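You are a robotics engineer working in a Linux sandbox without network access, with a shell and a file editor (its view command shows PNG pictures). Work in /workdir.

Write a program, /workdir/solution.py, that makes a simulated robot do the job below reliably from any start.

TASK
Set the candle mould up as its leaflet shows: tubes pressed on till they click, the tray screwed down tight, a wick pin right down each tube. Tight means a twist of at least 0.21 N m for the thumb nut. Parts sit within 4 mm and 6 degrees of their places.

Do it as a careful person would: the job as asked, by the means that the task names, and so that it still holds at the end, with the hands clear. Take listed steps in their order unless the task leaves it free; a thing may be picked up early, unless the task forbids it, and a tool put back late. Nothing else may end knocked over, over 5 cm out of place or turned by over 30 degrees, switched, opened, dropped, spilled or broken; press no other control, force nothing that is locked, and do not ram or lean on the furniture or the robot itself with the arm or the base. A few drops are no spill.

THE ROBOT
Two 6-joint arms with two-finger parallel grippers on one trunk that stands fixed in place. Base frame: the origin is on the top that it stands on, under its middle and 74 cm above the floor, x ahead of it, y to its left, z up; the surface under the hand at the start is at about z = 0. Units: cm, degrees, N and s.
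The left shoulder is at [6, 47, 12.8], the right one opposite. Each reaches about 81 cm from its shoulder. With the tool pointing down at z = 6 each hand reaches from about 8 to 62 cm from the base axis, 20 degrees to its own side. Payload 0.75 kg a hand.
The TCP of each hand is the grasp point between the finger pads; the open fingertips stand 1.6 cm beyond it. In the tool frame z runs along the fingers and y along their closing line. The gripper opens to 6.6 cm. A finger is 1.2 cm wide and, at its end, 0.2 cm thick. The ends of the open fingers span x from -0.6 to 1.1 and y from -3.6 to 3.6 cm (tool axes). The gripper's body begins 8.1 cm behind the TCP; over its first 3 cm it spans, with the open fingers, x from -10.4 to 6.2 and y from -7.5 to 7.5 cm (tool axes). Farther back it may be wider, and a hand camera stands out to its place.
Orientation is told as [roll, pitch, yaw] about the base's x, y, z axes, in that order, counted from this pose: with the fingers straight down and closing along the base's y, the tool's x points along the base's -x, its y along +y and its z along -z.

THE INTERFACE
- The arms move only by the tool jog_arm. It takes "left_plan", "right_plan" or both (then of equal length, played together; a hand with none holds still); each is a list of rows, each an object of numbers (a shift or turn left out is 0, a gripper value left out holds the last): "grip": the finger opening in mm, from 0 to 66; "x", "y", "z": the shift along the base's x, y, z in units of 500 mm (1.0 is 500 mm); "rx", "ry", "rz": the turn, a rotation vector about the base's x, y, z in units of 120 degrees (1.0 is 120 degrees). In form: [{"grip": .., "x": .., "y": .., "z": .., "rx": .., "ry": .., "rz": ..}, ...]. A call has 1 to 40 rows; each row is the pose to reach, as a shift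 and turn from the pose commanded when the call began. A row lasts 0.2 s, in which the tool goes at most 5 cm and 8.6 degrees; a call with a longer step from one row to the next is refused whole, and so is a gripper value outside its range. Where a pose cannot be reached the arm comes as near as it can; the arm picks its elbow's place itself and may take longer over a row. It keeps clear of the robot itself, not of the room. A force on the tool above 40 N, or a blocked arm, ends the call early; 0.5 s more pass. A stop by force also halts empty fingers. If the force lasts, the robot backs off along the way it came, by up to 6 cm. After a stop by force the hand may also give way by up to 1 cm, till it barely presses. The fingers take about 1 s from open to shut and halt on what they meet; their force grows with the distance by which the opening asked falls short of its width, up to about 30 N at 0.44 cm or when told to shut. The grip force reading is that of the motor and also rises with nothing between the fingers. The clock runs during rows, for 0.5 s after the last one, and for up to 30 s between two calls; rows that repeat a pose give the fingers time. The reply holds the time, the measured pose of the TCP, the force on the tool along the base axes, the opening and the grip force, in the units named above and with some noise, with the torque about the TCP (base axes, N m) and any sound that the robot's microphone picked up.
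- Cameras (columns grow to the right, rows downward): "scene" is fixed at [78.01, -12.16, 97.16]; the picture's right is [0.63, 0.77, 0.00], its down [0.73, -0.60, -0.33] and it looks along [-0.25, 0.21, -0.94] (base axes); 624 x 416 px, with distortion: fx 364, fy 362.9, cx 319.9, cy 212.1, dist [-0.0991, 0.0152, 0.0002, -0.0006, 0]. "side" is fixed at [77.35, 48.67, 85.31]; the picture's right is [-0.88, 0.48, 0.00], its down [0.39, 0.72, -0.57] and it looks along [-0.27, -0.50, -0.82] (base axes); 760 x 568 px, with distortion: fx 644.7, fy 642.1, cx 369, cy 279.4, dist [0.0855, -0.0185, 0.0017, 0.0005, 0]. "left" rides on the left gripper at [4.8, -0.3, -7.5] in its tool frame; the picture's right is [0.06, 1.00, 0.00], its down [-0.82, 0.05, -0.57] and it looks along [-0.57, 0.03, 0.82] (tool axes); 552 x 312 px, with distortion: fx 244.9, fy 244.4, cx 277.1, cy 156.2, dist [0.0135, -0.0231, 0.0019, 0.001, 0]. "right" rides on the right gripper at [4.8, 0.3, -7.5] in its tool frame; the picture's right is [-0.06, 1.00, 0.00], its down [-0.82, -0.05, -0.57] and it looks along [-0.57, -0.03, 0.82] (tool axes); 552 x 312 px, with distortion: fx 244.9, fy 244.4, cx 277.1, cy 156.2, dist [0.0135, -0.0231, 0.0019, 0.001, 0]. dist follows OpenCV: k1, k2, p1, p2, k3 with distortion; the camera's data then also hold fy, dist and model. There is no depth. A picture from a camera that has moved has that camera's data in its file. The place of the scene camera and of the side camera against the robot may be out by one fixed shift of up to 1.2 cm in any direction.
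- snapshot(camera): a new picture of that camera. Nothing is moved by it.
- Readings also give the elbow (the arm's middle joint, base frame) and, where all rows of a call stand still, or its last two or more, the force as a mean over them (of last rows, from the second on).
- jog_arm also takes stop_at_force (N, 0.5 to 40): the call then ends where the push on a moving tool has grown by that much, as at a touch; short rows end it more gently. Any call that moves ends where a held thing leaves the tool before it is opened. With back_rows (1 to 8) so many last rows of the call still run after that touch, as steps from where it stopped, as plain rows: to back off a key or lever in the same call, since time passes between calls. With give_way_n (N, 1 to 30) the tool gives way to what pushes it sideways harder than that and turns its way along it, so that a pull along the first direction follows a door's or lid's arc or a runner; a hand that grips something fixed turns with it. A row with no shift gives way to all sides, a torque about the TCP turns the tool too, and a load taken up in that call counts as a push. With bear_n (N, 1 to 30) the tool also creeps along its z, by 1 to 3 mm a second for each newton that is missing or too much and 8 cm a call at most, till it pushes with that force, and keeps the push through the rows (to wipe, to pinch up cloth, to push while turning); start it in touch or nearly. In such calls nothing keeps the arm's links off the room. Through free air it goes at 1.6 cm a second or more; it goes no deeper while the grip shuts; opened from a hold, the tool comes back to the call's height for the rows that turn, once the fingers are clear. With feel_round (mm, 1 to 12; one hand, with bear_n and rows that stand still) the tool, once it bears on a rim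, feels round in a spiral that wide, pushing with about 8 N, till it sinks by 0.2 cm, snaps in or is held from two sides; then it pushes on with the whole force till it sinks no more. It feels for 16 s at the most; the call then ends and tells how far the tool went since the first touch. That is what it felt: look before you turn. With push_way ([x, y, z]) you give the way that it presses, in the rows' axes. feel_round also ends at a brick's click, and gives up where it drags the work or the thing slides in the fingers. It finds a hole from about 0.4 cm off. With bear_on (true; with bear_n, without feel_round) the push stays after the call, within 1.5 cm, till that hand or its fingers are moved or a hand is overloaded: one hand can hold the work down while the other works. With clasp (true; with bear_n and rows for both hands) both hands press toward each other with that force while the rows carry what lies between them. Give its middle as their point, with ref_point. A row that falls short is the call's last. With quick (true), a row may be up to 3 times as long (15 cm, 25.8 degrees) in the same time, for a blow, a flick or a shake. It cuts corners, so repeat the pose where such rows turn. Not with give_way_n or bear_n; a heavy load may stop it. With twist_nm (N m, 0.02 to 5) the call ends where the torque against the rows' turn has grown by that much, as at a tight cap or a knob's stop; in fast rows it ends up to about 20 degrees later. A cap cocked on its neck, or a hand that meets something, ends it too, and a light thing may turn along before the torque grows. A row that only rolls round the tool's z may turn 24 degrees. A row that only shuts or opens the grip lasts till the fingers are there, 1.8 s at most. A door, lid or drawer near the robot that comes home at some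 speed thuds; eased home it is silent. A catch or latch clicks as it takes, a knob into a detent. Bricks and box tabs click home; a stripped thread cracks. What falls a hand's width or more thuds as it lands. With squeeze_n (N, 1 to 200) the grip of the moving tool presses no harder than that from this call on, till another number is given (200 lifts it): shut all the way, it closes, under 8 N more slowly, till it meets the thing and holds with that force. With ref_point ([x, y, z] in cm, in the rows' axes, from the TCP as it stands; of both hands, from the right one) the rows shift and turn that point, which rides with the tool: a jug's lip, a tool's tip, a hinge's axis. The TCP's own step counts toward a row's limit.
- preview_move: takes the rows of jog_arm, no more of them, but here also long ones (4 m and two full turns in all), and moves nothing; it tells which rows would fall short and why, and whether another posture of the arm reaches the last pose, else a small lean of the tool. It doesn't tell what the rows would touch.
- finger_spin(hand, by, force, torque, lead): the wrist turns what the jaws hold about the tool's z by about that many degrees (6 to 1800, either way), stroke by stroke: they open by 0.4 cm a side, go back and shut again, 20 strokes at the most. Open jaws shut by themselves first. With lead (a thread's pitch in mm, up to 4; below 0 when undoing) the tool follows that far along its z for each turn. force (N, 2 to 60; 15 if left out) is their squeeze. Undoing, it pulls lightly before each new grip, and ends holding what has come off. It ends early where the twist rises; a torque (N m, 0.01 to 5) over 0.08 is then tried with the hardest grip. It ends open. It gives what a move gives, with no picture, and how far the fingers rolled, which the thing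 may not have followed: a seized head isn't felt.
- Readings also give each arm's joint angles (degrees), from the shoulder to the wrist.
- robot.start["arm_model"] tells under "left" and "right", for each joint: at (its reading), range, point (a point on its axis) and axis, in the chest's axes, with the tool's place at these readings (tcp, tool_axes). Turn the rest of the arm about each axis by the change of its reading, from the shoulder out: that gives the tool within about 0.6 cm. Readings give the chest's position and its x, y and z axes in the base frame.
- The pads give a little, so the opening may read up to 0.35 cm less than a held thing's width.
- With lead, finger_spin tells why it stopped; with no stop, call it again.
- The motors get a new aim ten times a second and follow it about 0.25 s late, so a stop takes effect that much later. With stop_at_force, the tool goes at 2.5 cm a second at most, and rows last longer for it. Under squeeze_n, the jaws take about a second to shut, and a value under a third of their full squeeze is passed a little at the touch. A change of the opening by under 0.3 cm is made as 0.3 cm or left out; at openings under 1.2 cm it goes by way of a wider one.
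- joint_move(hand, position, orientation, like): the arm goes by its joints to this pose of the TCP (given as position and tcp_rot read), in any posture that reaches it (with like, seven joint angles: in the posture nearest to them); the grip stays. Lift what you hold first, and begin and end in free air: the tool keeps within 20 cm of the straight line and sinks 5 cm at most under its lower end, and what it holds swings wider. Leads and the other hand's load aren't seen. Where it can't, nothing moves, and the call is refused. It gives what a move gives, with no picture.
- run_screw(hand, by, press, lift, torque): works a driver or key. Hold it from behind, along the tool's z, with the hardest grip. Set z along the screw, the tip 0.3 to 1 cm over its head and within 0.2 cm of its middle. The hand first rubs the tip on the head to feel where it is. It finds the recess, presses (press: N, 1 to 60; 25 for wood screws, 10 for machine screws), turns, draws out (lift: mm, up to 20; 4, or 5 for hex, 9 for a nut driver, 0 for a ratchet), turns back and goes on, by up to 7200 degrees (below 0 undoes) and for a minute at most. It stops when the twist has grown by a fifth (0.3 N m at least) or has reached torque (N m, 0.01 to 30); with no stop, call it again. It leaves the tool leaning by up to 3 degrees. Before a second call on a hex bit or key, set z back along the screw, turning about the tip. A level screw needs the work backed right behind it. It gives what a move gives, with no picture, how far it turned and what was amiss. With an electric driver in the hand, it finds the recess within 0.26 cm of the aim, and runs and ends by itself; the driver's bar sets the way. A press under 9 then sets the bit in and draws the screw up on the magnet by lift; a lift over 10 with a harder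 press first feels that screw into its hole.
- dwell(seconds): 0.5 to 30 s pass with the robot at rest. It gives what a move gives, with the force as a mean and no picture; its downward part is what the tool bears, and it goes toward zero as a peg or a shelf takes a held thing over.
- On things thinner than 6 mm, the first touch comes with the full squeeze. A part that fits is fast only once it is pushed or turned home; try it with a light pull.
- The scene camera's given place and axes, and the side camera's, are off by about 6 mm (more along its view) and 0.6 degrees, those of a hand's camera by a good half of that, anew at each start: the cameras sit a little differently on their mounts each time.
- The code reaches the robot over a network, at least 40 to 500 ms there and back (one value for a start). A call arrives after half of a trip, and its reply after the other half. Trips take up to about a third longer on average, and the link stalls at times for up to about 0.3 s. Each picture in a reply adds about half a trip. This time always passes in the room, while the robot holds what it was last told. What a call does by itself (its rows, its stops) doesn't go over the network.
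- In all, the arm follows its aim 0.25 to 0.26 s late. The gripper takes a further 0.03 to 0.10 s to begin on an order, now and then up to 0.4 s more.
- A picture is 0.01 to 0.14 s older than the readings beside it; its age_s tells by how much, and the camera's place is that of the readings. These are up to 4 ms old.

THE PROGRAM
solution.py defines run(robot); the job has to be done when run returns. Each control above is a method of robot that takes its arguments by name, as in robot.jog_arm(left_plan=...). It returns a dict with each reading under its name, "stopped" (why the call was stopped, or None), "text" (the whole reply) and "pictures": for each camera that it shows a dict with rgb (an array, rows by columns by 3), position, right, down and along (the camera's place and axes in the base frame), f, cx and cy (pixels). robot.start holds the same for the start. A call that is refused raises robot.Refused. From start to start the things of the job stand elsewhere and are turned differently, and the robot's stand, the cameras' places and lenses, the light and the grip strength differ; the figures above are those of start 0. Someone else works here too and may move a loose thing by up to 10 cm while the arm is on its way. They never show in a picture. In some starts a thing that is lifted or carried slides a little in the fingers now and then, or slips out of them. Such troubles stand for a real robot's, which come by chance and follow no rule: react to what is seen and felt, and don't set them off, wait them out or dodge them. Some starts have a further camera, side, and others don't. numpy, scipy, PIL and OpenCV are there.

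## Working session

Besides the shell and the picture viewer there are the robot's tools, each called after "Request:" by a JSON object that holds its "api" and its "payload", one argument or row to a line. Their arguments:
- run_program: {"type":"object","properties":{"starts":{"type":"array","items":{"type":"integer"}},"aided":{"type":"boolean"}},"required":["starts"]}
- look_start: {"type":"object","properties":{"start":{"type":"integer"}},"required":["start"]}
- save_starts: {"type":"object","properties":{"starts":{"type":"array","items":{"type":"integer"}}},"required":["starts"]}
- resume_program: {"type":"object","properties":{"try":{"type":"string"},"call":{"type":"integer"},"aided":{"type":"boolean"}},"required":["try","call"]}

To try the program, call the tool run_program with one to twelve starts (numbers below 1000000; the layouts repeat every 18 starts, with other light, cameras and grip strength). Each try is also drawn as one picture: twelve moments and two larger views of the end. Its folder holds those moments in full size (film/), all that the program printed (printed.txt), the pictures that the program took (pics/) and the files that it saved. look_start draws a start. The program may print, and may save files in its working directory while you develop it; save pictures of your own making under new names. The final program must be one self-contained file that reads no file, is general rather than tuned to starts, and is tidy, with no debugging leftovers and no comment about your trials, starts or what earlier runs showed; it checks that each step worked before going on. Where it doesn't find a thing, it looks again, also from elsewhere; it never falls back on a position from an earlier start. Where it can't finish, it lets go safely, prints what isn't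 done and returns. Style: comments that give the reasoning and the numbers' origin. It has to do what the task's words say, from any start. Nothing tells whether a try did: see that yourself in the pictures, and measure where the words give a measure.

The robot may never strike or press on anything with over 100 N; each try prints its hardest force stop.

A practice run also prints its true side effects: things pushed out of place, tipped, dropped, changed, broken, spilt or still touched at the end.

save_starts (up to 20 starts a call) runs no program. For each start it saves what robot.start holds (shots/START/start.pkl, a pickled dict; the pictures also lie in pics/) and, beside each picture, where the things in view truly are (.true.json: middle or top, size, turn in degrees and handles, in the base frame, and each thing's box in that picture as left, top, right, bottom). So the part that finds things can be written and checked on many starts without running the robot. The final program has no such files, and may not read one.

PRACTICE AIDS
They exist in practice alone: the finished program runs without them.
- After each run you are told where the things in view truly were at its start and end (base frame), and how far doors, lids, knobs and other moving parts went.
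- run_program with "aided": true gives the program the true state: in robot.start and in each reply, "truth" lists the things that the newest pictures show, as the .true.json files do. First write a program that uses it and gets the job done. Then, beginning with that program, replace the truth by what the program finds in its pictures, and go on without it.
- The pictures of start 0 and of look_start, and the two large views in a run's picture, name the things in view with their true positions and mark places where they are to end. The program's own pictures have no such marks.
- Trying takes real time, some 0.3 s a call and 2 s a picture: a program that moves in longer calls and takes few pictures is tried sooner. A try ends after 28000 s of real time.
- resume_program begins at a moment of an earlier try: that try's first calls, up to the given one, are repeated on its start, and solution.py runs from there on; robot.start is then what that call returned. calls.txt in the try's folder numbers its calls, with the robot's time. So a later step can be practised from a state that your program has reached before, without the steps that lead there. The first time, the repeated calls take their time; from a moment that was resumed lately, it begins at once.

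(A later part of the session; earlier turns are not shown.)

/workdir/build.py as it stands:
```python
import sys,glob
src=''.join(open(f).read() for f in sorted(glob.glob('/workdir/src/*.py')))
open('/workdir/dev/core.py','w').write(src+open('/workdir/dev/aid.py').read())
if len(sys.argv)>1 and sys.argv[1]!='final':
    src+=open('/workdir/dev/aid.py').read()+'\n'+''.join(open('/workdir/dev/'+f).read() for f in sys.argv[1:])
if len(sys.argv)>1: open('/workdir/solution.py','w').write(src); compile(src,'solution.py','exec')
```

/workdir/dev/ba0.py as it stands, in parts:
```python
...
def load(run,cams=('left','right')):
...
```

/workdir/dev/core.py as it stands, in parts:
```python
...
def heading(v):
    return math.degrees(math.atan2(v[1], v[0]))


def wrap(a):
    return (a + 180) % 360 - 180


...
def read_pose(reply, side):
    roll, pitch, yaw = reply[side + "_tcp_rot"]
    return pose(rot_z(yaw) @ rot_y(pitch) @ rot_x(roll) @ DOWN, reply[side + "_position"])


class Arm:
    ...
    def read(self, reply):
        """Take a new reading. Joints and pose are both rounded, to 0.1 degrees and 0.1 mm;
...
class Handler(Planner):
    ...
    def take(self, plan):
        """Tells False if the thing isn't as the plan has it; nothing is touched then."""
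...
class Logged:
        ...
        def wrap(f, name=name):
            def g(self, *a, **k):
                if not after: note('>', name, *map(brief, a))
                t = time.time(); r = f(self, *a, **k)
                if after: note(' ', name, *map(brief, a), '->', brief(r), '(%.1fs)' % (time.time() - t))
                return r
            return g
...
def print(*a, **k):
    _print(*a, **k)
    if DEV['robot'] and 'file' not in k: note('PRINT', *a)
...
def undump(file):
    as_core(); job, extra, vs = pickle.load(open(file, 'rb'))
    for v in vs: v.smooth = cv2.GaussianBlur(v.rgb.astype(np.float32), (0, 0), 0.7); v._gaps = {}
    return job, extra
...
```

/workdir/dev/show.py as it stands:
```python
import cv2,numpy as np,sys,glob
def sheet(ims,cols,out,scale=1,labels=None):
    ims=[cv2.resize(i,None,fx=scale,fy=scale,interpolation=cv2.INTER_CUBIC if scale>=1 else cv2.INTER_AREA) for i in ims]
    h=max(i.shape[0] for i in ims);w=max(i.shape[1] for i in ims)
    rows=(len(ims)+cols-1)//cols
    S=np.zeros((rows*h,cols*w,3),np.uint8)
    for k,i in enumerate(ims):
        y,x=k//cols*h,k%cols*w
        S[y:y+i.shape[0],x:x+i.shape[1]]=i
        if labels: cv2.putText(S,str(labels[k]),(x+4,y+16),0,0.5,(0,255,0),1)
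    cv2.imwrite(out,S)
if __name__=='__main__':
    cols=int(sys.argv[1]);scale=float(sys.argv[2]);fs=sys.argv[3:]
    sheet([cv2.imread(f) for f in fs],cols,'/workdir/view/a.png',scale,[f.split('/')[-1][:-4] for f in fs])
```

```bash
cd /workdir && cat dev/g.sh; for r in 58 53; do echo == $r; grep -n 'PRINT Trouble' runs/043_start$r/notes.txt | cut -c1-150; done; grep -n -B45 -m1 'PRINT Trouble' runs/043_start53/notes.txt | cut -c1-190
```

```text
#!/bin/bash
# g.sh run from to [pattern]
awk -v a=${2:-0} -v b=${3:-99999} '$1>=a && $1<=b' /workdir/runs/$1/notes.txt | egrep "${4:-STEP|EXC|choose|heard|REL|PRINT|SITS|stopped|line_up|TIPS|LOAD|TRUTH|F twist|F nut|reach|find|inspect}" | sed 's/\[slim,stout,slim,stout,slim,stout\]//; s/\[@[^>]*\]\] ->/->/; s/  */ /g' | cut -c1-${W:-150}
== 58
334: 297 PRINT Trouble: the tube doesn't go into its place
615: 572 PRINT Trouble: something holds the tube back
== 53
395: 353 PRINT Trouble: the tube doesn't go into its place
350- 299   height slim @[-7.9  0.   6.4]  -> 1.92 (0.0s)
351- 300 > watch right .. [[ 44.59 -11.41   9.46]/76,[ 44.57 -18.21  11.13]/76] left
352- 302   travel left [63.  34.4 55.1 -9.  62.5 81.9] -> None (13.5s)
353- 303   look left foot 0.85 tray 0.84 tubeB 0.94
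354- 304   look left foot 0.84 tray 0.82 tubeB 0.94
355- 305   look right foot 0.70 pinB 0.52
356- 305    LOAD slim slid 1 moved [ 0.3  -0.07 -0.33] [-0.  -1.2 -0.4] open 2.64 t 556
357- 306   settle right [ 45.79 -12.06   9.72]/81 0.10 [ 44.7 -11.1   3. ] [1,1,0.30,4,4,0.30] -> 0.32 (0.0s)
358- 312   settle right [ 45.79 -12.06   9.72]/81 0.07 [ 44.7 -11.1   3. ] [1,1,0.30,4,4,0.30] -> 0.17 (14.8s)
359- 313   look left foot 0.86 tray 0.85 tubeB 0.89
360- 314   look right foot 0.94 pinB 0.44
361- 314    LOAD slim slid 0.1 moved [ 0.04 -0.02 -0.04] [-0.04 -0.03  0.24] open 2.64 t 567
362- 314   settle right [ 45.76 -12.02   9.75]/81 0.10 [ 44.7 -11.1   3. ] [1,1,0.30,4,4,0.30] -> 0.18 (0.0s)
363- 319   settle right [ 45.76 -12.02   9.75]/81 0.07 [ 44.7 -11.1   3. ] [1,1,0.30,4,4,0.30] -> 0.15 (14.7s)
364- 320   look left foot 0.89 tray 0.85 tubeB 0.92
365- 321   look right foot 0.97 pinB 0.69
366- 321    LOAD slim slid 0.1 moved [ 0.01  0.15 -0.02] [ 0.09 -0.58 -0.76] open 2.64 t 576
367- 321   settle right [ 45.89 -12.01   9.75]/81 0.10 [ 44.7 -11.1   3. ] [1,1,0.30,4,4,0.30] -> 0.15 (0.0s)
368- 326   settle right [ 45.89 -12.01   9.75]/81 0.07 [ 44.7 -11.1   3. ] [1,1,0.30,4,4,0.30] -> 0.11 (16.3s)
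369- 327   look left foot 0.87 tray 0.83 tubeB 0.89
370- 328   look right foot 0.84 pinB 0.72
371- 328    LOAD slim slid 0.1 moved [-0.05  0.05 -0.03] [-0.02 -0.74 -0.17] open 2.64 t 584
372- 328   settle right [ 45.93 -12.     9.7 ]/80 0.10 [ 44.6 -11.1   3. ] [1,1,0.30,4,4,0.30] -> 0.14 (0.0s)
373- 333   settle right [ 45.93 -12.     9.7 ]/80 0.07 [ 44.6 -11.1   3. ] [1,1,0.30,4,4,0.30] -> 0.15 (15.8s)
374- 334   look left foot 0.89 tray 0.83 tubeB 0.89
375- 335   look right foot 0.89 tray 1.00 pinB 0.72
376- 335    LOAD slim slid 0.1 moved [-0.02  0.13  0.01] [-0.21 -1.43  0.73] open 2.64 t 593
377- 335   settle right [ 46.03 -12.03   9.67]/79 0.10 [ 44.6 -11.1   3. ] [1,1,0.30,4,4,0.30] -> 0.30 (0.0s)
378- 340   settle right [ 46.03 -12.03   9.67]/79 0.07 [ 44.6 -11.1   3. ] [1,1,0.30,4,4,0.30] -> 0.17 (16.6s)
379- 341   look left foot 0.89 tray 0.89 tubeB 0.89
380- 342   look right foot 0.94 tray 0.96 pinB 0.65
381- 342    LOAD slim slid 0.1 moved [-0.44  0.22 -0.08] [ 0.1  -0.32 -0.57] open 2.64 t 602
382- 342   line_up right [left,right] @[-7.9  0.   6.4] 1.35  -> 0.03 (96.3s)
383- 342    TIPS [0.13 0.03 2.2 ] tilt [-0.8   0.31]
384- 344   look left foot 0.86 tray 0.88 tubeB 0.89
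385- 345   look right foot 0.90 pinB 0.46
386- 345    LOAD slim slid 0.4 moved [ 0.09 -0.01 -0.  ] [ 0.17  1.57 -0.35] open 2.64 t 605
387- 345    TIPS [ 0.2  -0.17  2.12] tilt [-0.33  0.87]
388- 345   height slim @[-7.9  0.   6.4]  -> 2.12 (0.0s)
389- 350   stir right [ 44.7 -11.1   2.8] -> None (28.5s)
390- 351   look left foot 0.86 tray 0.89 tubeB 0.92
391- 352   look right foot 0.87 tray 1.00 pinB 0.44
392- 352    LOAD slim slid 0.4 moved [ 0.04 -0.01  0.01] [ 0.11  0.76 -0.32] open 2.64 t 619
393- 352    TIPS [ 0.12 -0.32  2.01] tilt [-0.12 -0.08]
394- 352   height slim @[-7.9  0.   6.4]  -> 2.01 (0.0s)
395: 353 PRINT Trouble: the tube doesn't go into its place
```

```bash
cd /workdir && cat dev/aid.py | head -150
```

```text
# ===== development aids =====
import pickle, time, os, traceback, sys
np.set_printoptions(precision=2, suppress=True, linewidth=200)
DEV = {'log': None, 'robot': None, 'n': 0, 'quiet': ('left joints allow', 'right joints allow', 'stops so far')}
def note(*a):
    r = DEV['robot']
    if DEV['log'] is None: DEV['log'] = open('notes.txt', 'w') if r else sys.stdout
    print('%4d' % (r.count if r else 0), *a, file=DEV['log'], flush=True)
class Logged:
    def __init__(s, robot, count=0):
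        s._r = robot; s.start = robot.start; s.Refused = robot.Refused; s.log = [('start', {}, robot.start, None)]; s.rig = None; s.time = 0; s.count = count; DEV['robot'] = s; s.t0 = time.time()
    def __getattr__(s, name):
        def f(**k):
            aims = {h: (a.aim.copy(), False) for h, a in s.rig.arms.items()} if s.rig else None
            try: r = getattr(s._r, name)(**k)
            except s.Refused as e: note('REFUSED', name, e); raise
            s.count += 1
            s.log.append((name, k, r if name != 'snapshot' else {}, aims, s.count)); s.time = r.get('time', s.time)
            odd = [l for l in r['text'].split('\n') if not l.startswith(('left_', 'right_', 'time', 'chest', 'truth'))] if name != 'snapshot' else []
            odd = [l for l in odd if l.strip() and not l.startswith(DEV.get('quiet', ('zzz',)))]
            if odd: note('  <', name, {a: b for a, b in k.items() if 'plan' not in a and name != 'joint_move'}, ' | '.join(odd)[:420])
            return r
        return f
    def save(s): pickle.dump(s.log, open('log.pkl', 'wb'))
def truth_world(rig, truth):
    out = {}
    for t in truth:
        n = t['name']; c = np.array(t['centre'], float); flat = pose(rot_z(t['yaw']), (c[0], c[1], 0)); d = doubt((.05, .05, .005), (.01, .01, .4))
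        if 'foot' in n: th = rig.add('foot', foot_shape()); th.put(flat, d)
        elif 'tray' in n: th = rig.add('tray', tray_shape()); th.put(flat, d)
        elif n == 'tube board': th = rig.add('tube board', tube_board_shape()); th.put(flat, d)
        elif n == 'wick pin board': th = rig.add('pin board', pin_board_shape()); th.put(flat, d)
        elif 'leaflet' in n: th = rig.add('leaflet', leaflet_shape()); th.put(flat @ pose(rot_z(180)) @ pose(rot_x(-LEAFLET_LEAN), (0, -9.87, 0)) if flat[0, 1] > 0 else flat @ pose(rot_x(-LEAFLET_LEAN), (0, -9.87, 0)), doubt((.5, .5, .01), (1, .01, 1)))
        elif n == 'wick pin': th = rig.add('pin', pin_shape()); th.put(pose(None, c - (0, 0, PIN_LENGTH / 2)), doubt(.1, .7))
        elif 'nut' in n: th = rig.add('nut', nut_shape()); th.put(pose(None, c), doubt(.1, 1 + t.get('tilt', 0)))
        elif 'tube' in n:
            kind = n.split()[0]; th = rig.add('tube', tube_shape(kind), kind); th.put(pose(None, c), doubt(.1, 1))
        else: continue
        th.true = t; out.setdefault(th.name, []).append(th)
    return out
def overlay(view, things, scale=2, verdict=None):
    im = cv2.resize(view.rgb[..., ::-1], None, fx=scale, fy=scale, interpolation=cv2.INTER_CUBIC)
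    for th in things:
        if not th.found: continue
        t = Trace(view, th); v = (verdict or {}).get(th)
        col = (255, 160, 0) if v is None else (0, 255, 0) if v >= .3 else (255, 0, 255)
        for u in t.uv: cv2.circle(im, tuple(int(round(x)) for x in (u + .5) * scale - .5), 1 if scale > 2 else 0, col, -1)
        if len(t.uv) and v is not None: cv2.putText(im, '%.2f' % v, tuple(int(x) for x in t.uv.max(0) * scale), 0, .45, (255, 255, 0), 1)
    return im
def tag(t): return (t.kind or t.name).replace(' board', 'B')
def brief(x):
    if isinstance(x, Arm): return x.side
    if isinstance(x, Plan): return 'Plan(%.1f %s %s take %.1f %s give %.1f %s)' % (x.cost, x.arm.side, tag(x.thing), x.take.cost, brief(x.take.pose), x.give.cost, brief(x.give.pose)) + ' goal ' + brief(x.goal)
    if isinstance(x, Fit) or callable(x) or isinstance(x, dict) and 'left_opening' not in x: return ''
    if isinstance(x, Thing): return tag(x)
    if isinstance(x, Place): return '@' + str(x.at[:3, 3].round(1))
    if isinstance(x, np.ndarray): return str(x[:3, 3].round(2)) + ('/%.0f' % angle_between(x[:3, 2], -UP)) if x.shape == (4, 4) else str(x.round(1)) if x.ndim == 1 else '..'
    if isinstance(x, (list, tuple)): return '[' + ','.join(map(brief, x[:6])) + ']'
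    if isinstance(x, float): return '%.2f' % x
    if isinstance(x, dict): return ('STOP ' if x.get('stopped') else '') + 'open %.2f %.2f' % (x['left_opening'], x['right_opening'])
    if isinstance(x, View): return ''
    if hasattr(x, 'brief'): return x.brief()
    return str(x)[:40]
def traced(cls, *names, after=False):
    for name in names:
        def wrap(f, name=name):
            def g(self, *a, **k):
                if not after: note('>', name, *map(brief, a))
                t = time.time(); r = f(self, *a, **k)
                if after: note(' ', name, *map(brief, a), '->', brief(r), '(%.1fs)' % (time.time() - t))
                return r
            return g
        if hasattr(cls, name): setattr(cls, name, wrap(getattr(cls, name)))
_look = Bench.look
def look(self, name, *a, **k):
    v = _look(self, name, *a, **k)
    note('  look', name, ' '.join('%s %.2f' % (tag(t), s) for t, s in v.verdict.items() if s is not None))
    if DEV['robot']:
        os.makedirs('o', exist_ok=True); cv2.imwrite('o/%04d_%s.jpg' % (DEV['robot'].count, name), overlay(v, self.things, 2, v.verdict), [1, 88])
    return v
Bench.look = look
_find = find
def find(rig, views, wanted, region, least):
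    if DEV['robot'] and wanted and wanted[0].name in ('tube', 'nut', 'pin'): dump(rig, 'find%04d.pk' % DEV['robot'].count, (views, wanted, region, least), views)
    t = time.time(); r = _find(rig, views, wanted, region, least)
    note('  find', brief(wanted), np.round(region), '->', [brief(t.pose) if t.found else None for t in wanted], ['%s %.2f' % (k or '', s) for s, k, _ in sorted(r, key=lambda t: -t[0])[:5]], '(%.1fs)' % (time.time() - t))
    return r
traced(Rig, 'travel', 'settle', after=True)
traced(Bench, 'hunt', 'seek_nearby')
traced(Rig, 'grip', 'stir', after=True)
traced(Handler, 'take', 'bring', 'watch', 'let_go', 'put_down')
traced(Handler, 'inspect', 'line_up', 'height', after=True)
traced(Planner, 'choose', after=True)
traced(Job, 'recover', 'press_rim', 'shed')
_sits = Job.sits
def sits(self, arm, thing, target, cameras, *a):
    put = thing.put
    def spy(m, *a, **k):
        rel(self, thing, target); put(m, *a, **k)
    thing.put = spy
    try: r = _sits(self, arm, thing, target, cameras, *a)
    finally: del thing.put
    note('SITS', r); return r
Job.sits = sits
_lu, _h = Handler.line_up, Handler.height
def tips(self, thing, target, fit):
    m = min([inverse(target.pose) @ thing.pose @ s for s in (SPINS[0], SPINS[12])], key=lambda m: -m[0, 0]) if thing is self.tray else inverse(target.pose) @ thing.pose
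    note('   TIPS', *(apply(m, fit.tips) - fit.tips), 'tilt', m[:2, 2] / DEG)
def lu(self, arm, cameras, target, height, fit):
    r = _lu(self, arm, cameras, target, height, fit); tips(self, arm.load, target, fit); return r
def hh(self, thing, target, fit):
    tips(self, thing, target, fit); return _h(self, thing, target, fit)
Handler.line_up, Handler.height = lu, hh
_print = print
def print(*a, **k):
    _print(*a, **k)
    if DEV['robot'] and 'file' not in k: note('PRINT', *a)
def as_core():
    import types
    if __name__ == 'core': return
    m = sys.modules['core'] = types.ModuleType('core'); m.__dict__.update(globals())
    for c in list(globals().values()):
        if isinstance(c, type) and c.__module__ == __name__: c.__module__ = 'core'
def dump(job, file, extra, views=()):
    as_core(); r, job.robot = job.robot, None
    vs = list(job.samples.values()) + list(views); kept = [dict(v.__dict__) for v in vs]
    for v in vs: v._gaps, v._nearness, v._paints, v.smooth = {}, {}, {}, None
    try: pickle.dump((job, extra, vs), open(file, 'wb'))
    finally:
        job.robot = r
        for v, k in list(zip(vs, kept))[::-1]: v.__dict__.update(k)
def undump(file):
    as_core(); job, extra, vs = pickle.load(open(file, 'rb'))
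    for v in vs: v.smooth = cv2.GaussianBlur(v.rgb.astype(np.float32), (0, 0), 0.7); v._gaps = {}
    return job, extra
def checkpoint(job, name):
    r = job.robot; dump(job, '%s.ck' % name, r.count); note('CHECKPOINT', name, 'time %.0f real %.0f' % (r.time, time.time() - r.t0))

def start_job(robot, ck=None):
    if ck:
        job, count = undump(ck); robot = Logged(robot, count); job.robot = robot
        for a in job.arms.values(): a.read(robot.start) if 'left_opening' in robot.start else 0
    else: robot = Logged(robot); job = Job(robot)
    robot.rig = job
    return robot, job
def rel(job, thing, target):
    m = inverse(target.pose) @ thing.pose
    p = thing.shape.spots.mean(0); note('REL', tag(thing), apply(m, p) - p, 'tilt', m[:2, 2] * np.sign(m[2, 2]) / DEG)
```

```bash
cd /workdir && W=170 dev/g.sh 043_start53 150 420 "STEP|choose|heard|PRINT|SITS|stopped|line_up|TIPS|LOAD|inspect|stir|take|put_down" | head -120
```

```text
 154 LOAD stout slid 1 moved [-0. -0.01 0.03] [0.01 0.01 0.01] open 4.05 t 345
 161 LOAD stout slid 0.1 moved [ 0. 0. -0.01] [ 0.02 -0.01 0.01] open 4.05 t 354
 161 line_up right [left,right] @[-2.8 0. 6.4] 1.35 -> 0.02 (15.2s)
 161 TIPS [-0.02 -0.02 1.55] tilt [ 0.33 -0.18]
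 164 LOAD stout slid 0.4 moved [-0.01 0. 0.01] [0. 0.59 0.01] open 4.05 t 357
 164 TIPS [0.01 0.02 0.44] tilt [-0.09 -0.52]
 170 < jog_arm {} heard: snap
 173 STEP not all tubes are on
 173 choose [stout,slim,stout] [@[-7.9 0. 6.4]] True -> None (0.0s)
 173 choose [stout,slim,stout] -> None (0.0s)
 178 choose -> Plan(5.4 right slim take 3.2 [ 53.25 -31.56 2.7 ]/15 give 0.2 [ 44.58 -11.46 9.35]/75) goal @[-7.9 0. 6.4] (0.6s)
 178 > take Plan(5.4 right slim take 3.2 [ 53.25 -31.56 2.7 ]/15 give 0.2 [ 44.58 -11.46 9.35]/75) goal @[-7.9 0. 6.4]
 181 inspect right slim -> slim (0.9s)
 188 LOAD slim slid 1 moved [ 0.06 0.01 -0.03] [-0.19 1.3 0.69] open 2.64 t 400
 196 LOAD slim slid 1 moved [-0.19 0.03 0.21] [-0.02 0.1 0.05] open 2.64 t 417
 200 LOAD slim slid 0.1 moved [-0.02 0.03 0.02] [-0.06 -0.18 0.24] open 2.64 t 422
 204 LOAD slim slid 0.1 moved [-0.21 0.16 0.08] [ 0.14 0.27 -0.58] open 2.64 t 426
 208 LOAD slim slid 0.1 moved [-0.03 0.04 -0.02] [ 0. 0.11 -0.02] open 2.64 t 430
 208 line_up right [left,right] @[-7.9 0. 6.4] 1.35 -> 0.03 (23.0s)
 208 TIPS [-0.01 0.06 1.47] tilt [0.79 0.17]
 211 LOAD slim slid 0.4 moved [-0.04 0.04 0.03] [-0.03 0.11 0.14] open 2.64 t 432
 211 TIPS [0.1 0.06 1.21] tilt [0.35 0.27]
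 217 LOAD slim slid 0.1 moved [0. 0.01 0. ] [ 0.01 0.03 -0.05] open 2.64 t 438
 222 LOAD slim slid 0.1 moved [-0.04 0.02 -0. ] [ 0.01 -0.02 -0.03] open 2.64 t 444
 222 line_up right [left,right] @[-7.9 0. 6.4] 1.35 -> 0.03 (9.5s)
 222 TIPS [0.04 0.03 1.43] tilt [0.37 0.19]
 225 LOAD slim slid 0.4 moved [-0.02 -0. 0. ] [ 0.01 0.63 -0.08] open 2.64 t 446
 225 TIPS [ 0.11 -0.08 1.24] tilt [0.2 0.5]
 231 LOAD slim slid 1 moved [0.02 0. 0.01] [ 0.01 0.17 -0.06] open 2.64 t 452
 235 LOAD slim slid 0.1 moved [-0.05 0.04 0.02] [ 0.02 -0.05 -0.08] open 2.64 t 456
 238 LOAD slim slid 0.1 moved [-0.02 0.02 -0.01] [ 0.02 0.05 -0.08] open 2.64 t 458
 238 line_up right [left,right] @[-7.9 0. 6.4] 1.35 -> 0.03 (11.2s)
 238 TIPS [0.04 0.04 1.45] tilt [0.19 0.25]
 241 LOAD slim slid 0.4 moved [ 0. -0. -0.01] [-0.01 0.71 0.03] open 2.64 t 461
 241 TIPS [ 0.1 -0.09 1.27] tilt [0.18 0.45]
 247 stir right [ 44.7 -11.1 2.8] -> None (33.9s)
 249 LOAD slim slid 0.4 moved [-0.06 -0.01 0. ] [ 0.03 0.72 -0.17] open 2.64 t 478
 249 TIPS [ 0.16 -0.03 1.29] tilt [0.24 0.29]
 255 LOAD slim slid 1 moved [-0.03 -0. 0.04] [ 0.03 0.03 -0.14] open 2.64 t 484
 263 LOAD slim slid 0.1 moved [-0.01 0.05 -0.03] [ 0.01 0.14 -0.04] open 2.64 t 494
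 266 LOAD slim slid 0.1 moved [-0.15 0.17 0.06] [ 0.1 0.24 -0.49] open 2.64 t 496
 273 LOAD slim slid 0.1 moved [-0.2 0.2 0.08] [ 0.14 0.33 -0.68] open 2.64 t 505
 280 LOAD slim slid 0.1 moved [-0.28 0.32 0.12] [ 0.17 0.44 -0.92] open 2.64 t 514
 288 LOAD slim slid 0.1 moved [-0.11 0.09 0.07] [ 0.05 0.58 -0.12] open 2.64 t 524
 288 line_up right [left,right] @[-7.9 0. 6.4] 1.35 -> 0.04 (71.2s)
 288 TIPS [0.18 0.06 1.92] tilt [0.1 0.31]
 291 LOAD slim slid 0.4 moved [-0. -0.01 -0.03] [0.04 1.11 0.04] open 2.64 t 527
 291 TIPS [ 0.2 -0.03 1.89] tilt [0.21 0.06]
 297 stir right [ 44.7 -11.1 2.8] -> None (32.8s)
 299 LOAD slim slid 0.4 moved [-0.06 0.05 0. ] [ 0.07 0.8 -0.26] open 2.64 t 544
 299 TIPS [0.14 0.04 1.92] tilt [0.35 0.05]
 305 LOAD slim slid 1 moved [ 0.3 -0.07 -0.33] [-0. -1.2 -0.4] open 2.64 t 556
 314 LOAD slim slid 0.1 moved [ 0.04 -0.02 -0.04] [-0.04 -0.03 0.24] open 2.64 t 567
 321 LOAD slim slid 0.1 moved [ 0.01 0.15 -0.02] [ 0.09 -0.58 -0.76] open 2.64 t 576
 328 LOAD slim slid 0.1 moved [-0.05 0.05 -0.03] [-0.02 -0.74 -0.17] open 2.64 t 584
 335 LOAD slim slid 0.1 moved [-0.02 0.13 0.01] [-0.21 -1.43 0.73] open 2.64 t 593
 342 LOAD slim slid 0.1 moved [-0.44 0.22 -0.08] [ 0.1 -0.32 -0.57] open 2.64 t 602
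 342 line_up right [left,right] @[-7.9 0. 6.4] 1.35 -> 0.03 (96.3s)
 342 TIPS [0.13 0.03 2.2 ] tilt [-0.8 0.31]
 345 LOAD slim slid 0.4 moved [ 0.09 -0.01 -0. ] [ 0.17 1.57 -0.35] open 2.64 t 605
 345 TIPS [ 0.2 -0.17 2.12] tilt [-0.33 0.87]
 350 stir right [ 44.7 -11.1 2.8] -> None (28.5s)
 352 LOAD slim slid 0.4 moved [ 0.04 -0.01 0.01] [ 0.11 0.76 -0.32] open 2.64 t 619
 352 TIPS [ 0.12 -0.32 2.01] tilt [-0.12 -0.08]
 353 PRINT Trouble: the tube doesn't go into its place
 354 > put_down right [55.61 -7.04 4.86]/180
 356 LOAD slim slid 1 moved [ 0. -0. 0.] [-0. -0.01 -0. ] open 2.64 t 628
 360 STEP not all tubes are on
 360 choose [stout,slim,stout] [@[-7.9 0. 6.4]] True -> None (0.0s)
 360 choose [stout,slim,stout] -> None (0.0s)
 366 choose -> Plan(1.3 right slim take 0.7 [55.62 -7.29 7.6 ]/35 give 0.3 [ 44.58 -11.56 9.17]/35) goal @[-7.9 0. 6.4] (0.8s)
 366 > take Plan(1.3 right slim take 0.7 [55.62 -7.29 7.6 ]/35 give 0.3 [ 44.58 -11.56 9.17]/35) goal @[-7.9 0. 6.4]
 370 inspect right slim -> slim (1.1s)
 379 LOAD slim slid 1 moved [ 0.08 -0. -0.08] [-0.61 -0.06 -0.43] open 2.73 t 681
 390 LOAD slim slid 1 moved [-0.02 -0.02 0.07] [0.14 0.12 0.1 ] open 2.73 t 707
 394 LOAD slim slid 0.1 moved [ 0.01 0. -0.02] [0.03 0.06 0.02] open 2.73 t 711
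 394 line_up right [left,right] @[-7.9 0. 6.4] 1.35 -> 0.02 (7.3s)
 394 TIPS [-0.02 -0.02 1.39] tilt [-0.14 0.02]
 397 LOAD slim slid 0.4 moved [-0. 0. 0.] [-0.01 -0.16 -0.01] open 2.73 t 714
 397 TIPS [ 0.02 -0.03 0.55] tilt [-0.06 0.02]
 403 < jog_arm {} heard: snap
 406 STEP the tray isn't on
 406 choose [] [@[ 0. 0. 11.2]] True -> None (0.0s)
 406 choose [] -> None (0.0s)
 411 choose [tray] -> Plan(4.0 right tray take 2.5 [58.88 -4.76 2.1 ]/50 give 0.0 [46.9 -3.62 13.28]/50) goal @[ 0. 0. 11.2] (0.5s)
 411 > take Plan(4.0 right tray take 2.5 [58.88 -4.76 2.1 ]/50 give 0.0 [46.9 -3.62 13.28]/50) goal @[ 0. 0. 11.2]
 415 inspect right tray -> tray (0.8s)
```

```bash
cd /workdir && ls runs/043_start53/o | egrep '^02(0[7-9]|1[01]|2[45]|4[01])' ; cat dev/crop.py; python3 dev/show.py 2 0.6 runs/043_start53/o/0210_left.jpg runs/043_start53/o/0211_right.jpg runs/043_start53/o/0224_left.jpg runs/043_start53/o/0225_right.jpg
```

```text
0207_left.jpg
0208_right.jpg
0210_left.jpg
0211_right.jpg
0224_left.jpg
0225_right.jpg
0240_left.jpg
0241_right.jpg
import cv2,sys
sys.path.insert(0,'/workdir/dev')
from show import sheet
# usage: cols scale file:x,y,w,h ...
cols=int(sys.argv[1]);sc=float(sys.argv[2]);ims=[];lab=[]
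for a in sys.argv[3:]:
    f,b=a.split(':');x,y,w,h=map(int,b.split(','))
    ims.append(cv2.imread(f)[y:y+h,x:x+w]);lab.append(f.split('/')[-1][:-4]+' '+b)
sheet(ims,cols,'/workdir/view/a.png',sc,lab)
```

View /workdir/view/a.png

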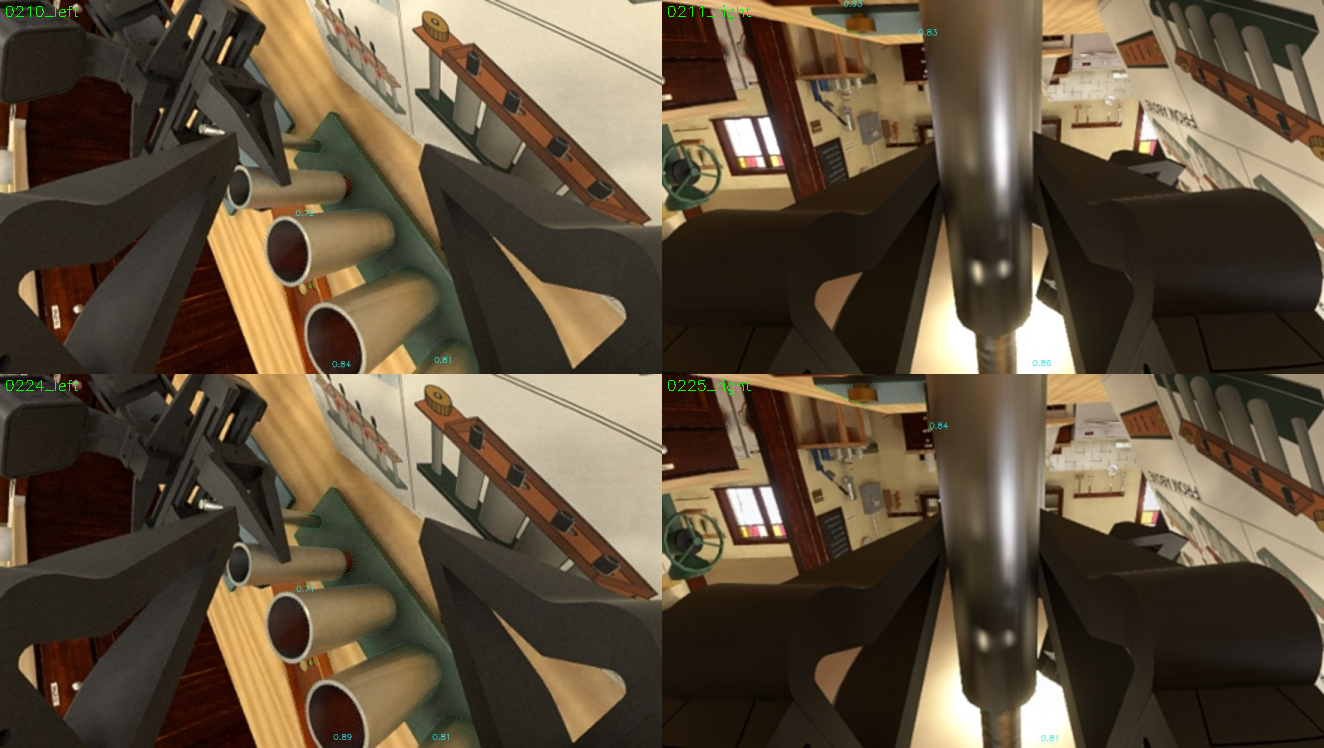

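```bash
cd /workdir && W=150 dev/g.sh 043_start58 60 640 "STEP|> take|heard|PRINT|SITS|stopped|line_up|TIPS|stir|put_down" | head -100
```

```text
 71 SITS True
 71 STEP a tube hasn't clicked
 94 < jog_arm {} heard: snap
 96 STEP not all tubes are on
 101 > take Plan(16.6 right stout take 2.5 [ 42.23 -25.28 2.9 ]/65 give 0.7 [44.31 2.17 9.15]/35) goal @[-2.8 0. 6.4]
 128 line_up right [left,right] @[-2.8 0. 6.4] 1.35 -> 0.02 (8.9s)
 128 TIPS [0.05 0.02 1.36] tilt [0.03 0.01]
 131 TIPS [ 0.09 -0.01 0.26] tilt [-1.27 0.33]
 143 SITS True
 143 STEP a tube hasn't clicked
 164 < jog_arm {} heard: snap
 166 STEP not all tubes are on
 171 > take Plan(20.1 right slim take 4.9 [ 57.85 -21.1 2.71]/14 give 0.2 [43.92 -2.73 9.34]/75) goal @[-7.9 0. 6.4]
 214 line_up right [left,right] @[-7.9 0. 6.4] 1.35 -> 0.04 (44.5s)
 214 TIPS [0.09 0.04 1.59] tilt [0.32 0.33]
 217 TIPS [ 0.16 -0.01 1.6 ] tilt [0.55 0.28]
 227 line_up right [left,right] @[-7.9 0. 6.4] 1.35 -> 0.03 (6.2s)
 227 TIPS [-0.02 -0.03 1.46] tilt [-0.34 0.14]
 230 TIPS [ 0.01 -0.2 1.41] tilt [0.02 0.55]
 240 line_up right [left,right] @[-7.9 0. 6.4] 1.35 -> 0.03 (6.0s)
 240 TIPS [0.04 0.05 1.47] tilt [-0.18 -0.06]
 243 TIPS [0.13 0.04 1.5 ] tilt [ 0.05 -0.29]
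 249 stir right [44.1 -2.5 2.8] -> None (30.0s)
 251 TIPS [ 0.16 -0.27 1.31] tilt [-0.99 -0.35]
 261 line_up right [left,right] @[-7.9 0. 6.4] 1.35 -> 0.03 (5.8s)
 261 TIPS [-0.03 0.08 1.4 ] tilt [0.14 0.45]
 264 TIPS [0.03 0.04 1.35] tilt [0.28 0.5 ]
 272 stir right [44.1 -2.5 2.8] -> None (45.9s)
 274 TIPS [ 0.12 -0.02 1.35] tilt [0.68 0.98]
 284 line_up right [left,right] @[-7.9 0. 6.4] 1.35 -> 0.03 (6.1s)
 284 TIPS [0.04 0.04 1.41] tilt [ 0.03 -0.07]
 287 TIPS [0.16 0.01 1.5 ] tilt [0.4 0.22]
 294 stir right [44.1 -2.5 2.8] -> None (38.9s)
 296 TIPS [ 0.23 -0.24 1.46] tilt [ 0.32 -0.23]
 297 PRINT Trouble: the tube doesn't go into its place
 298 > put_down right [ 39. -21. 4.75]/180
 304 STEP not all tubes are on
 310 > take Plan(13.8 right slim take 0.6 [ 39.08 -21.39 7.58]/25 give 0.0 [43.99 -3. 9.25]/25) goal @[-7.9 0. 6.4]
 340 line_up right [left,right] @[-7.9 0. 6.4] 1.35 -> 0.02 (11.1s)
 340 TIPS [ 0.02 -0.07 1.46] tilt [-0.02 0.35]
 343 TIPS [ 0.06 -0.07 0.59] tilt [0.28 0.36]
 355 SITS True
 355 STEP a tube hasn't clicked
 377 < jog_arm {} heard: snap
 379 STEP not all tubes are on
 384 > take Plan(27.9 right slim take 4.6 [ 50.04 -10.57 2.5 ]/16 give 7.0 [60.34 3.87 5.76]/85) goal @[61. 4.8 4.9]
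 397 > put_down right [60.95 4.8 4.86]/180
 406 > take Plan(8.3 left slim take 5.8 [60.85 5. 7.89]/55 give 1.2 [45.91 13.49 9.45]/55) goal @[7.9 0. 6.4]
 434 line_up left [right,left] @[7.9 0. 6.4] 1.35 -> 0.05 (9.1s)
 434 TIPS [-0.02 0.07 1.32] tilt [0.13 0.1 ]
 437 TIPS [ 0.1 -0.18 1.06] tilt [-1.1 0.85]
 473 line_up left [right,left] @[7.9 0. 6.4] 1.35 -> 0.05 (47.5s)
 473 TIPS [0.08 0.04 1.24] tilt [ 0.24 -0.18]
 476 TIPS [-0.03 -0.15 1.01] tilt [1.15 0.52]
 501 line_up left [right,left] @[7.9 0. 6.4] 1.35 -> 0.04 (38.1s)
 501 TIPS [-0.04 0.02 1.49] tilt [ 0.3 -0.04]
 504 TIPS [-0.28 -0.15 1.38] tilt [1.37 0.16]
 513 stir left [45.8 13.1 2.8] -> None (41.3s)
 515 TIPS [-0.41 -0.28 1.46] tilt [ 1.06 -0.77]
 545 line_up left [right,left] @[7.9 0. 6.4] 1.35 -> 0.06 (27.6s)
 545 TIPS [1.42 0.04 1.16] tilt [ 0.68 -0.41]
 548 TIPS [ 1.27 -0.02 0.94] tilt [ 1.45 -0.41]
 557 stir left [45.9 13.1 2.8] -> None (38.4s)
 559 TIPS [0.54 0.04 0.78] tilt [ 0.35 -0.17]
 572 PRINT Trouble: something holds the tube back
 573 > put_down left [42. 24. 4.75]/180
 580 STEP not all tubes are on
 585 > take Plan(1.2 left slim take 0.6 [41.81 24.48 7.58]/25 give 0.4 [45.87 13.58 9.27]/25) goal @[7.9 0. 6.4]
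 589 > take Plan(1.2 left slim take 0.6 [43.45 23.48 7.65]/25 give 0.4 [45.82 13.59 9.27]/25) goal @[7.9 0. 6.4]
 611 line_up left [right,left] @[7.9 0. 6.4] 1.35 -> 0.02 (7.0s)
 611 TIPS [-0.02 0.07 1.34] tilt [-0.05 -0.09]
 614 TIPS [-0.1 0. 0.31] tilt [-0.01 -0.05]
 621 < jog_arm {} heard: snap
 624 STEP the tray isn't on
 629 > take Plan(5.8 left tray take 3.0 [58.63 14.36 1.8 ]/40 give 0.0 [43. 11.59 13. ]/40) goal @[ 0. 0. 11.2]
```

```bash
cd /workdir && grep -n 'PRINT Trouble' runs/043_start{62,38,67}/notes.txt | cut -c1-150; grep -B22 -A12 -m1 'PRINT Trouble' runs/043_start62/notes.txt | cut -c1-200
```

```text
runs/043_start62/notes.txt:345: 313 PRINT Trouble: the tray slipped out of the fingers
runs/043_start38/notes.txt:93:  78 PRINT Trouble: the right hand met something
runs/043_start67/notes.txt:424: 381 PRINT Trouble: the nut has moved
 286   look side foot 0.77 tray 0.84 tubeB 0.92 pinB 0.92
 288   travel right [ 29.3  27.6  64.3  26.8  50.4 107.2] -> None (4.3s)
 289   look right foot 0.88 tray 0.80 tubeB 0.95
 289   find [tray] [ 47.  83. -20.  16.] -> ['[65.38 -1.53 -0.  ]/180'] [' 0.70', ' 0.41', ' 0.40', ' 0.27'] (2.4s)
 289   choose [tray] [@[ 0.   0.  11.2]] True -> Plan(15.4 right tray take 8.7 [62.7  -9.19  2.28]/51 give 0.3 [52.7  -7.28 13.52]/50) goal @[ 0.   0.  11.2] (0.7s)
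 289   choose [tray] [@[ 0.   0.  11.2]] -> Plan(15.4 right tray take 8.7 [62.7  -9.19  2.28]/51 give 0.3 [52.7  -7.28 13.52]/50) goal @[ 0.   0.  11.2] (1.0s)
 289 > take Plan(15.4 right tray take 8.7 [62.7  -9.19  2.28]/51 give 0.3 [52.7  -7.28 13.52]/50) goal @[ 0.   0.  11.2]
 293   travel right [  17.8   52.8   50.6   52.8   62.6 -100.7] -> None (23.9s)
 294   look right foot 0.76 tray 0.68 pinB 0.73
 294   inspect right tray -> tray (1.2s)
 296   look right foot 0.62 pinB 0.80 tray 0.72
 298   settle right [ 62.27 -11.67   4.47]/51 0.30 -> 0.23 (2.9s)
 300   settle right [62.51 -9.58  2.78]/51 0.15 -> 0.08 (1.4s)
 303   settle right [62.59 -8.97  2.27]/51 0.15 -> 0.42 (2.6s)
 304   grip right 0 -> open 6.55 0.18 (1.4s)
 306   look right foot 0.79
 306    LOAD tray slid 1 moved [-0.17 -0.05  0.59] [-3.29 10.63  5.28] open 0.20 t 648
 306 > bring right [55.34  0.2  11.19]/180
 309   travel left [-10. -25.  90.   0.  80.   0.] -> None (10.5s)
 310   < jog_arm {} stopped in row 3 (right hand): the force on the tool passed its limit at 40 N (the readings are from after the stop); the commanded pose is now the measured one
 311   < jog_arm {} stopped in row 5 (right hand): the force on the tool passed its limit at 40 N (the readings are from after the stop); the commanded pose is now the measured one
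 313   < jog_arm {} stopped in row 9 (right hand): the held thing left the tool; the commanded pose is now the measured one
 313 PRINT Trouble: the tray slipped out of the fingers
 313 > recover
 313 > shed left
 313 > shed left
 313 > shed right
 313 > shed right
 313 CHECKPOINT c0313 time 661 real 912
 313 STEP the tray isn't on
 313   choose [] [@[ 0.   0.  11.2]] True -> None (0.0s)
 313   choose [] [@[ 0.   0.  11.2]] -> None (0.0s)
 313 > hunt [tray] [64.4 -0.9 11.5] 
 314   look scene foot 0.79 tubeB 0.94 pinB 0.92
 315   look side foot 0.84 tubeB 0.84 pinB 0.92
```

```bash
cd /workdir && cat dev/t53.py; cat dev/replay.py | head -60; ls runs/043_start58 | head -30; ls -d runs/03[6-9]* runs/04*
```

```text
from replay import *
L=pickle.load(open('/workdir/runs/%s/log.pkl'%sys.argv[1],'rb'))
for l in L[1:]:
    if int(sys.argv[3])<=l[4]<=int(sys.argv[4]) and l[0]!='snapshot':
        r=l[2]; s=sys.argv[2]; print(l[4],l[0],len(l[1].get(s+'_plan',[])),r[s+'_position'],'q',r[s+'_joint angles'],'F',r[s+'_contact_force'],bool(r['stopped']))
from core import *
import core, glob, json
class Done(BaseException): pass
class Replay:
    """Gives back the logged replies of a run, in order."""
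    class Refused(Exception): pass
    def __init__(s, run, count=0, stop=1e9):
        d='/workdir/runs/%s/'%run; L=pickle.load(open(d+'log.pkl','rb')); s.start=L[0][2]; s.stop=stop
        pics=[f for f in sorted(glob.glob(d+'pics/*.png'),key=lambda f:int(os.path.basename(f).split('_')[0])) if not os.path.basename(f).startswith('000')]
        pics=iter(pics); s.calls={l[4]:(l[0],l[1],l[2] if l[0]!='snapshot' else next(pics)) for l in L[1:]}
        s.count=count; s.time=0
    def picture(s,n):
        f=s.calls[n][2]; p={k:np.array(v) if isinstance(v,list) else v for k,v in json.load(open(f[:-4]+'.json')).items()}; p['rgb']=cv2.imread(f)[...,::-1].copy(); return p
    def __getattr__(s,name):
        def f(**k):
            if s.count>=s.stop: raise Done()
            if name!='snapshot' and s.calls[s.count+1][0]=='snapshot': return s.last
            while name=='snapshot' and s.calls[s.count+1][0]!='snapshot':
                s.count+=1; [a.read(s.calls[s.count][2]) for a in s.job.arms.values()]
            s.count+=1; n,kk,r=s.calls[s.count]
            if n!='snapshot': s.last=r; return r
            assert n==name,(s.count,n,name)
            if n=='snapshot':
                assert kk==k,(kk,k); return {'pictures':{k['camera']:s.picture(s.count)}}
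            return r
        return f
def at(run,ck,stop=1e9):
    job,count=undump('/workdir/runs/%s/%s.ck'%(run,ck)); job.robot=Replay(run,count,stop); job.robot.job=job; [setattr(a,'tried',getattr(a,'tried',[])) for a in job.arms.values()]; return job
def step(job):
    try: next(job.agenda())[1]()
    except Done: pass
def save(view,things,file='../view/a.png',scale=2): cv2.imwrite(file,overlay(view,things,scale))
c0000.ck
c0027.ck
c0071.ck
c0096.ck
c0143.ck
c0166.ck
c0304.ck
c0355.ck
c0379.ck
c0580.ck
c0624.ck
c0687.ck
c0739.ck
c0928.ck
c0981.ck
c1161.ck
c1233.ck
c1294.ck
c1348.ck
calls.txt
film
film.png
find0032.pk
find0101.pk
find0171.pk
find0310.pk
find0384.pk
find0585.pk
find0692.pk
find0933.pk
runs/036_start14
runs/037_start0
runs/037_start3
runs/037_start6
runs/038_start18
runs/038_start19
runs/038_start20
runs/038_start22
runs/038_start23
runs/038_start25
runs/038_start26
runs/038_start27
runs/038_start28
runs/038_start30
runs/038_start31
runs/038_start35
runs/039_start27
runs/040_start37
runs/040_start41
runs/040_start44
runs/040_start46
runs/040_start47
runs/040_start49
runs/041_start40
runs/041_start42
runs/041_start48
runs/041_start50
runs/041_start51
runs/041_start52
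runs/042_start52
runs/043_start38
runs/043_start53
runs/043_start58
runs/043_start62
runs/043_start67
runs/043_start68
```

```bash
cd /workdir/dev && cat > t54.py <<'E'
# tube entries: geometry of the hand against the nearer post, and how many sinks it took
from replay import *
import re
rows=[]
for d in sorted(glob.glob('/workdir/runs/03[6-9]*')+glob.glob('/workdir/runs/04*')):
    if not os.path.exists(d+'/log.pkl') or not os.path.exists(d+'/notes.txt'): continue
    lines=open(d+'/notes.txt').read().split('\n')
    try: L={l[4]:l[2] for l in pickle.load(open(d+'/log.pkl','rb'))[1:] if l[0]!='snapshot'}
    except Exception as e: continue
    cur=None
    for i,l in enumerate(lines):
        m=re.match(r'\s*(\d+) > take Plan\(\S+ (\w+) (slim|stout) take.*give (\S+) \[(.*?)\]/(\d+)\) goal @\[\s*(\S+)\s+0\.\s+6.4',l)
        if m: cur=dict(run=d.split('/')[-1],side=m[2],kind=m[3],cost=float(m[4]),tilt=int(m[6]),x=float(m[7]),h=[],n=int(m[1]),R=None); rows.append(cur)
        elif '> take' in l or 'STEP' in l: cur=None
        m=re.match(r'\s*(\d+)\s+height (slim|stout).*-> (\S+)',l)
        if m and cur is not None:
            cur['h'].append(float(m[3]))
            if cur['R'] is None:
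                k=max(c for c in L if c<=int(m[1])); cur['R']=read_pose(L[k],cur['side'])
                cks=sorted(glob.glob(d+'/c*.ck')); ck=[c for c in cks if int(c[-7:-3])<=cur['n']]
                cur['ck']=ck[-1] if ck else None
for r in rows:
    if r['R'] is None or not r['ck']: continue
    try: job,_=undump(r['ck'])
    except Exception as e: continue
    F=job.foot.pose; z=F[:3,:3].T@r['R'][:3,2]; x=F[:3,:3].T@r['R'][:3,0]
    az=abs(wrap(heading(-z[:2]*np.sign(r['x']))))   # 0: the hand comes from over the near post
    print(r['run'],r['n'],r['side'],r['kind'],r['x'],'tilt',r['tilt'],'cam','top' if x[2]>0 else 'under','az %.0f'%az,'cost',r['cost'],r['h'])
E
cd /workdir && python3 build.py && cd dev && python3 t54.py > /tmp/t54.txt 2>&1; grep slim /tmp/t54.txt | awk '{print $1,$2,$7,$9,$11,$13,$14,$15,$16,$17,$18,$19,$20}' | sort -k5 -n | cut -c1-100
```

```text
040_start44 333 35 under 0 1.6 [0.22]      
040_start46 125 65 top 0 1.0 [0.12]      
043_start58 171 75 under 0 0.2 [1.6, 1.41, 1.5, 1.31, 1.35, 1.35, 1.5,
043_start67 145 75 top 0 5.5 [0.44]      
037_start3 170 35 top 1 0.3 [0.18]      
038_start25 105 35 top 1 0.3 [0.16]      
040_start41 207 65 top 1 2.2 [0.16]      
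040_start49 127 75 top 1 5.9 [0.3]      
041_start40 147 75 under 1 0.2 [1.08, 1.04, inf, 0.02]   
041_start50 118 35 top 1 1.2 [0.64, 0.38]     
041_start51 191 65 top 1 0.4 [0.58]      
041_start52 206 35 top 1 0.3 [0.26]      
043_start53 366 35 top 1 0.3 [0.55]      
043_start58 589 25 top 1 0.4 [0.31]      
038_start18 206 55 top 2 0.0 [0.09]      
038_start22 137 75 under 2 0.2 [0.22]      
038_start30 146 75 under 2 0.5 [0.24]      
038_start35 168 75 under 2 0.2 [0.17]      
040_start44 138 65 top 2 1.1 [0.29]      
041_start48 161 75 under 2 0.5 [0.1]      
043_start38 174 35 top 2 0.3 [0.23]      
043_start53 178 75 under 2 0.2 [1.21, 1.24, 1.27, 1.29, 1.89, 1.92, 2.12,
043_start68 146 75 under 2 0.5 [0.56]      
037_start6 109 65 top 3 0.7 [0.19]      
038_start27 274 25 top 3 0.0 [0.24]      
041_start42 263 65 top 3 0.7 [0.31]      
043_start58 406 55 under 3 1.2 [1.06, 1.01, 1.38, inf, inf, inf] 
038_start20 148 35 top 4 0.3 [0.12]      
040_start37 222 85 under 5 0.8 [0.37]      
040_start47 214 75 under 5 0.6 [0.33]      
043_start58 310 25 top 6 0.0 [0.59]      
040_start44 237 55 top 75 0.9 [1.13, 1.12, 1.16, 1.17, 1.14]  
043_start62 125 45 top 91 0.9 [0.44]      
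041_start50 212 25 top 116 0.0 [0.43]      
041_start50 361 25 top 128 0.0 [0.51]      
043_start68 52 45 top 133 0.1 [0.27]      
043_start62 53 55 top 149 2.1 [0.08]      
041_start51 31 75 top 152 3.0 [0.38]      
037_start3 25 35 top 161 0.6 [0.19]      
041_start50 286 25 top 162 0.0 [0.57]      
040_start41 32 65 top 163 3.3 [0.36]      
038_start35 25 55 top 164 3.0 [0.11]      
043_start53 32 55 top 164 2.9 [0.48]      
038_start20 26 65 top 165 5.1 [0.12]      
041_start52 36 55 top 166 0.5 [0.13]      
043_start38 36 65 top 166 4.9 [0.16]      
043_start67 32 65 under 167 1.8 [0.46]      
040_start49 32 65 under 168 1.7 [0.18]      
038_start27 27 55 top 178 2.0 [0.37]      
041_start42 31 65 top 178 6.0 [0.07]      
037_start0 26 55 under 179 0.9 [0.19]      
037_start6 24 65 top 179 5.3 [0.14]      
038_start18 25 55 under 179 0.8 [0.05]      
040_start46 31 55 under 179 1.0 [0.22]      
040_start47 31 65 under 179 4.1 [1.01, 0.19]     
038_start25 24 65 under 180 3.5 [0.11]      
038_start30 104 45 top 180 4.1 [0.1]      
040_start37 76 55 top 180 4.7 [0.47]      
041_start48 113 45 top 180 4.1 [0.26]      
```

```bash
cd /workdir && cat dev/t52.py; ls runs/043_start58/o | egrep '^0(21[2-7]|229|230|242|243|43[5-7]|47[4-6]|50[3-4])'
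```

```text
from replay import *
core.note=lambda *a: None
run,ck,stop=sys.argv[1],sys.argv[2],int(sys.argv[3]); wanted=[int(a) for a in sys.argv[4:]]
j=at(run,ck,stop); shots=[]
lal=Handler.look_at_load; lk=Bench.look; last=[]
def look(self,name,*a,**k):
    v=lk(self,name,*a,**k); last.append((self.robot.count,v)); return v
Bench.look=look
def f(self,arm,cams,slid):
    lal(self,arm,cams,slid)
    for n,v in last[-len(cams):]:
        if n in wanted:
            gather(v,[]); Z=16; st=min(self.studs,key=lambda s:norm(s.pose[:3,3]-arm.load.place)); x=st.at[0,3]
            c=v.project(apply(self.foot.pose,(x,0,12.6))); w=int(1.9*v.focal[0]/norm(v.eye-st.pose[:3,3])); Z=200/w
            M=np.array([[Z,0,200-Z*c[0]],[0,Z,200-Z*c[1]]]); im=cv2.warpAffine(v.rgb[...,::-1],M,(400,400),flags=cv2.INTER_CUBIC)
            im=(255*(im/255.)**.7).astype(np.uint8)
            for t,col in ((self.foot,(0,255,0)),(self.tray,(255,160,0)),(arm.load,(255,0,255))):
                for u in Trace(v,t).uv: cv2.circle(im,tuple(int(round(x)) for x in M@[*u,1]),2,col,-1)
            o=v.project(apply(self.foot.pose,[(x,0,11.3),(x,.5,11.3)]))@M[:,:2].T+M[:,2]
            cv2.arrowedLine(im,(40,360),tuple((o[1]-o[0]+(40,360)).astype(int).tolist()),(0,255,255),2); cv2.putText(im,str(n),(5,20),0,.6,(0,255,255),2)
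            shots.append(im)
Handler.look_at_load=f
step(j)
shots+=[0*shots[0]]*(-len(shots)%4)
cv2.imwrite('../view/a.png',np.vstack([np.hstack(shots[i:i+4]) for i in range(0,len(shots),4)]))
0213_left.jpg
0214_right.jpg
0216_left.jpg
0217_right.jpg
0229_left.jpg
0230_right.jpg
0242_left.jpg
0243_right.jpg
0436_right.jpg
0437_left.jpg
0475_right.jpg
0476_left.jpg
0503_right.jpg
0504_left.jpg
```

```bash
cd /workdir && python3 dev/show.py 2 0.6 runs/043_start58/o/0216_left.jpg runs/043_start58/o/0217_right.jpg runs/043_start58/o/0436_right.jpg runs/043_start58/o/0437_left.jpg
```

```text
(no output)
```

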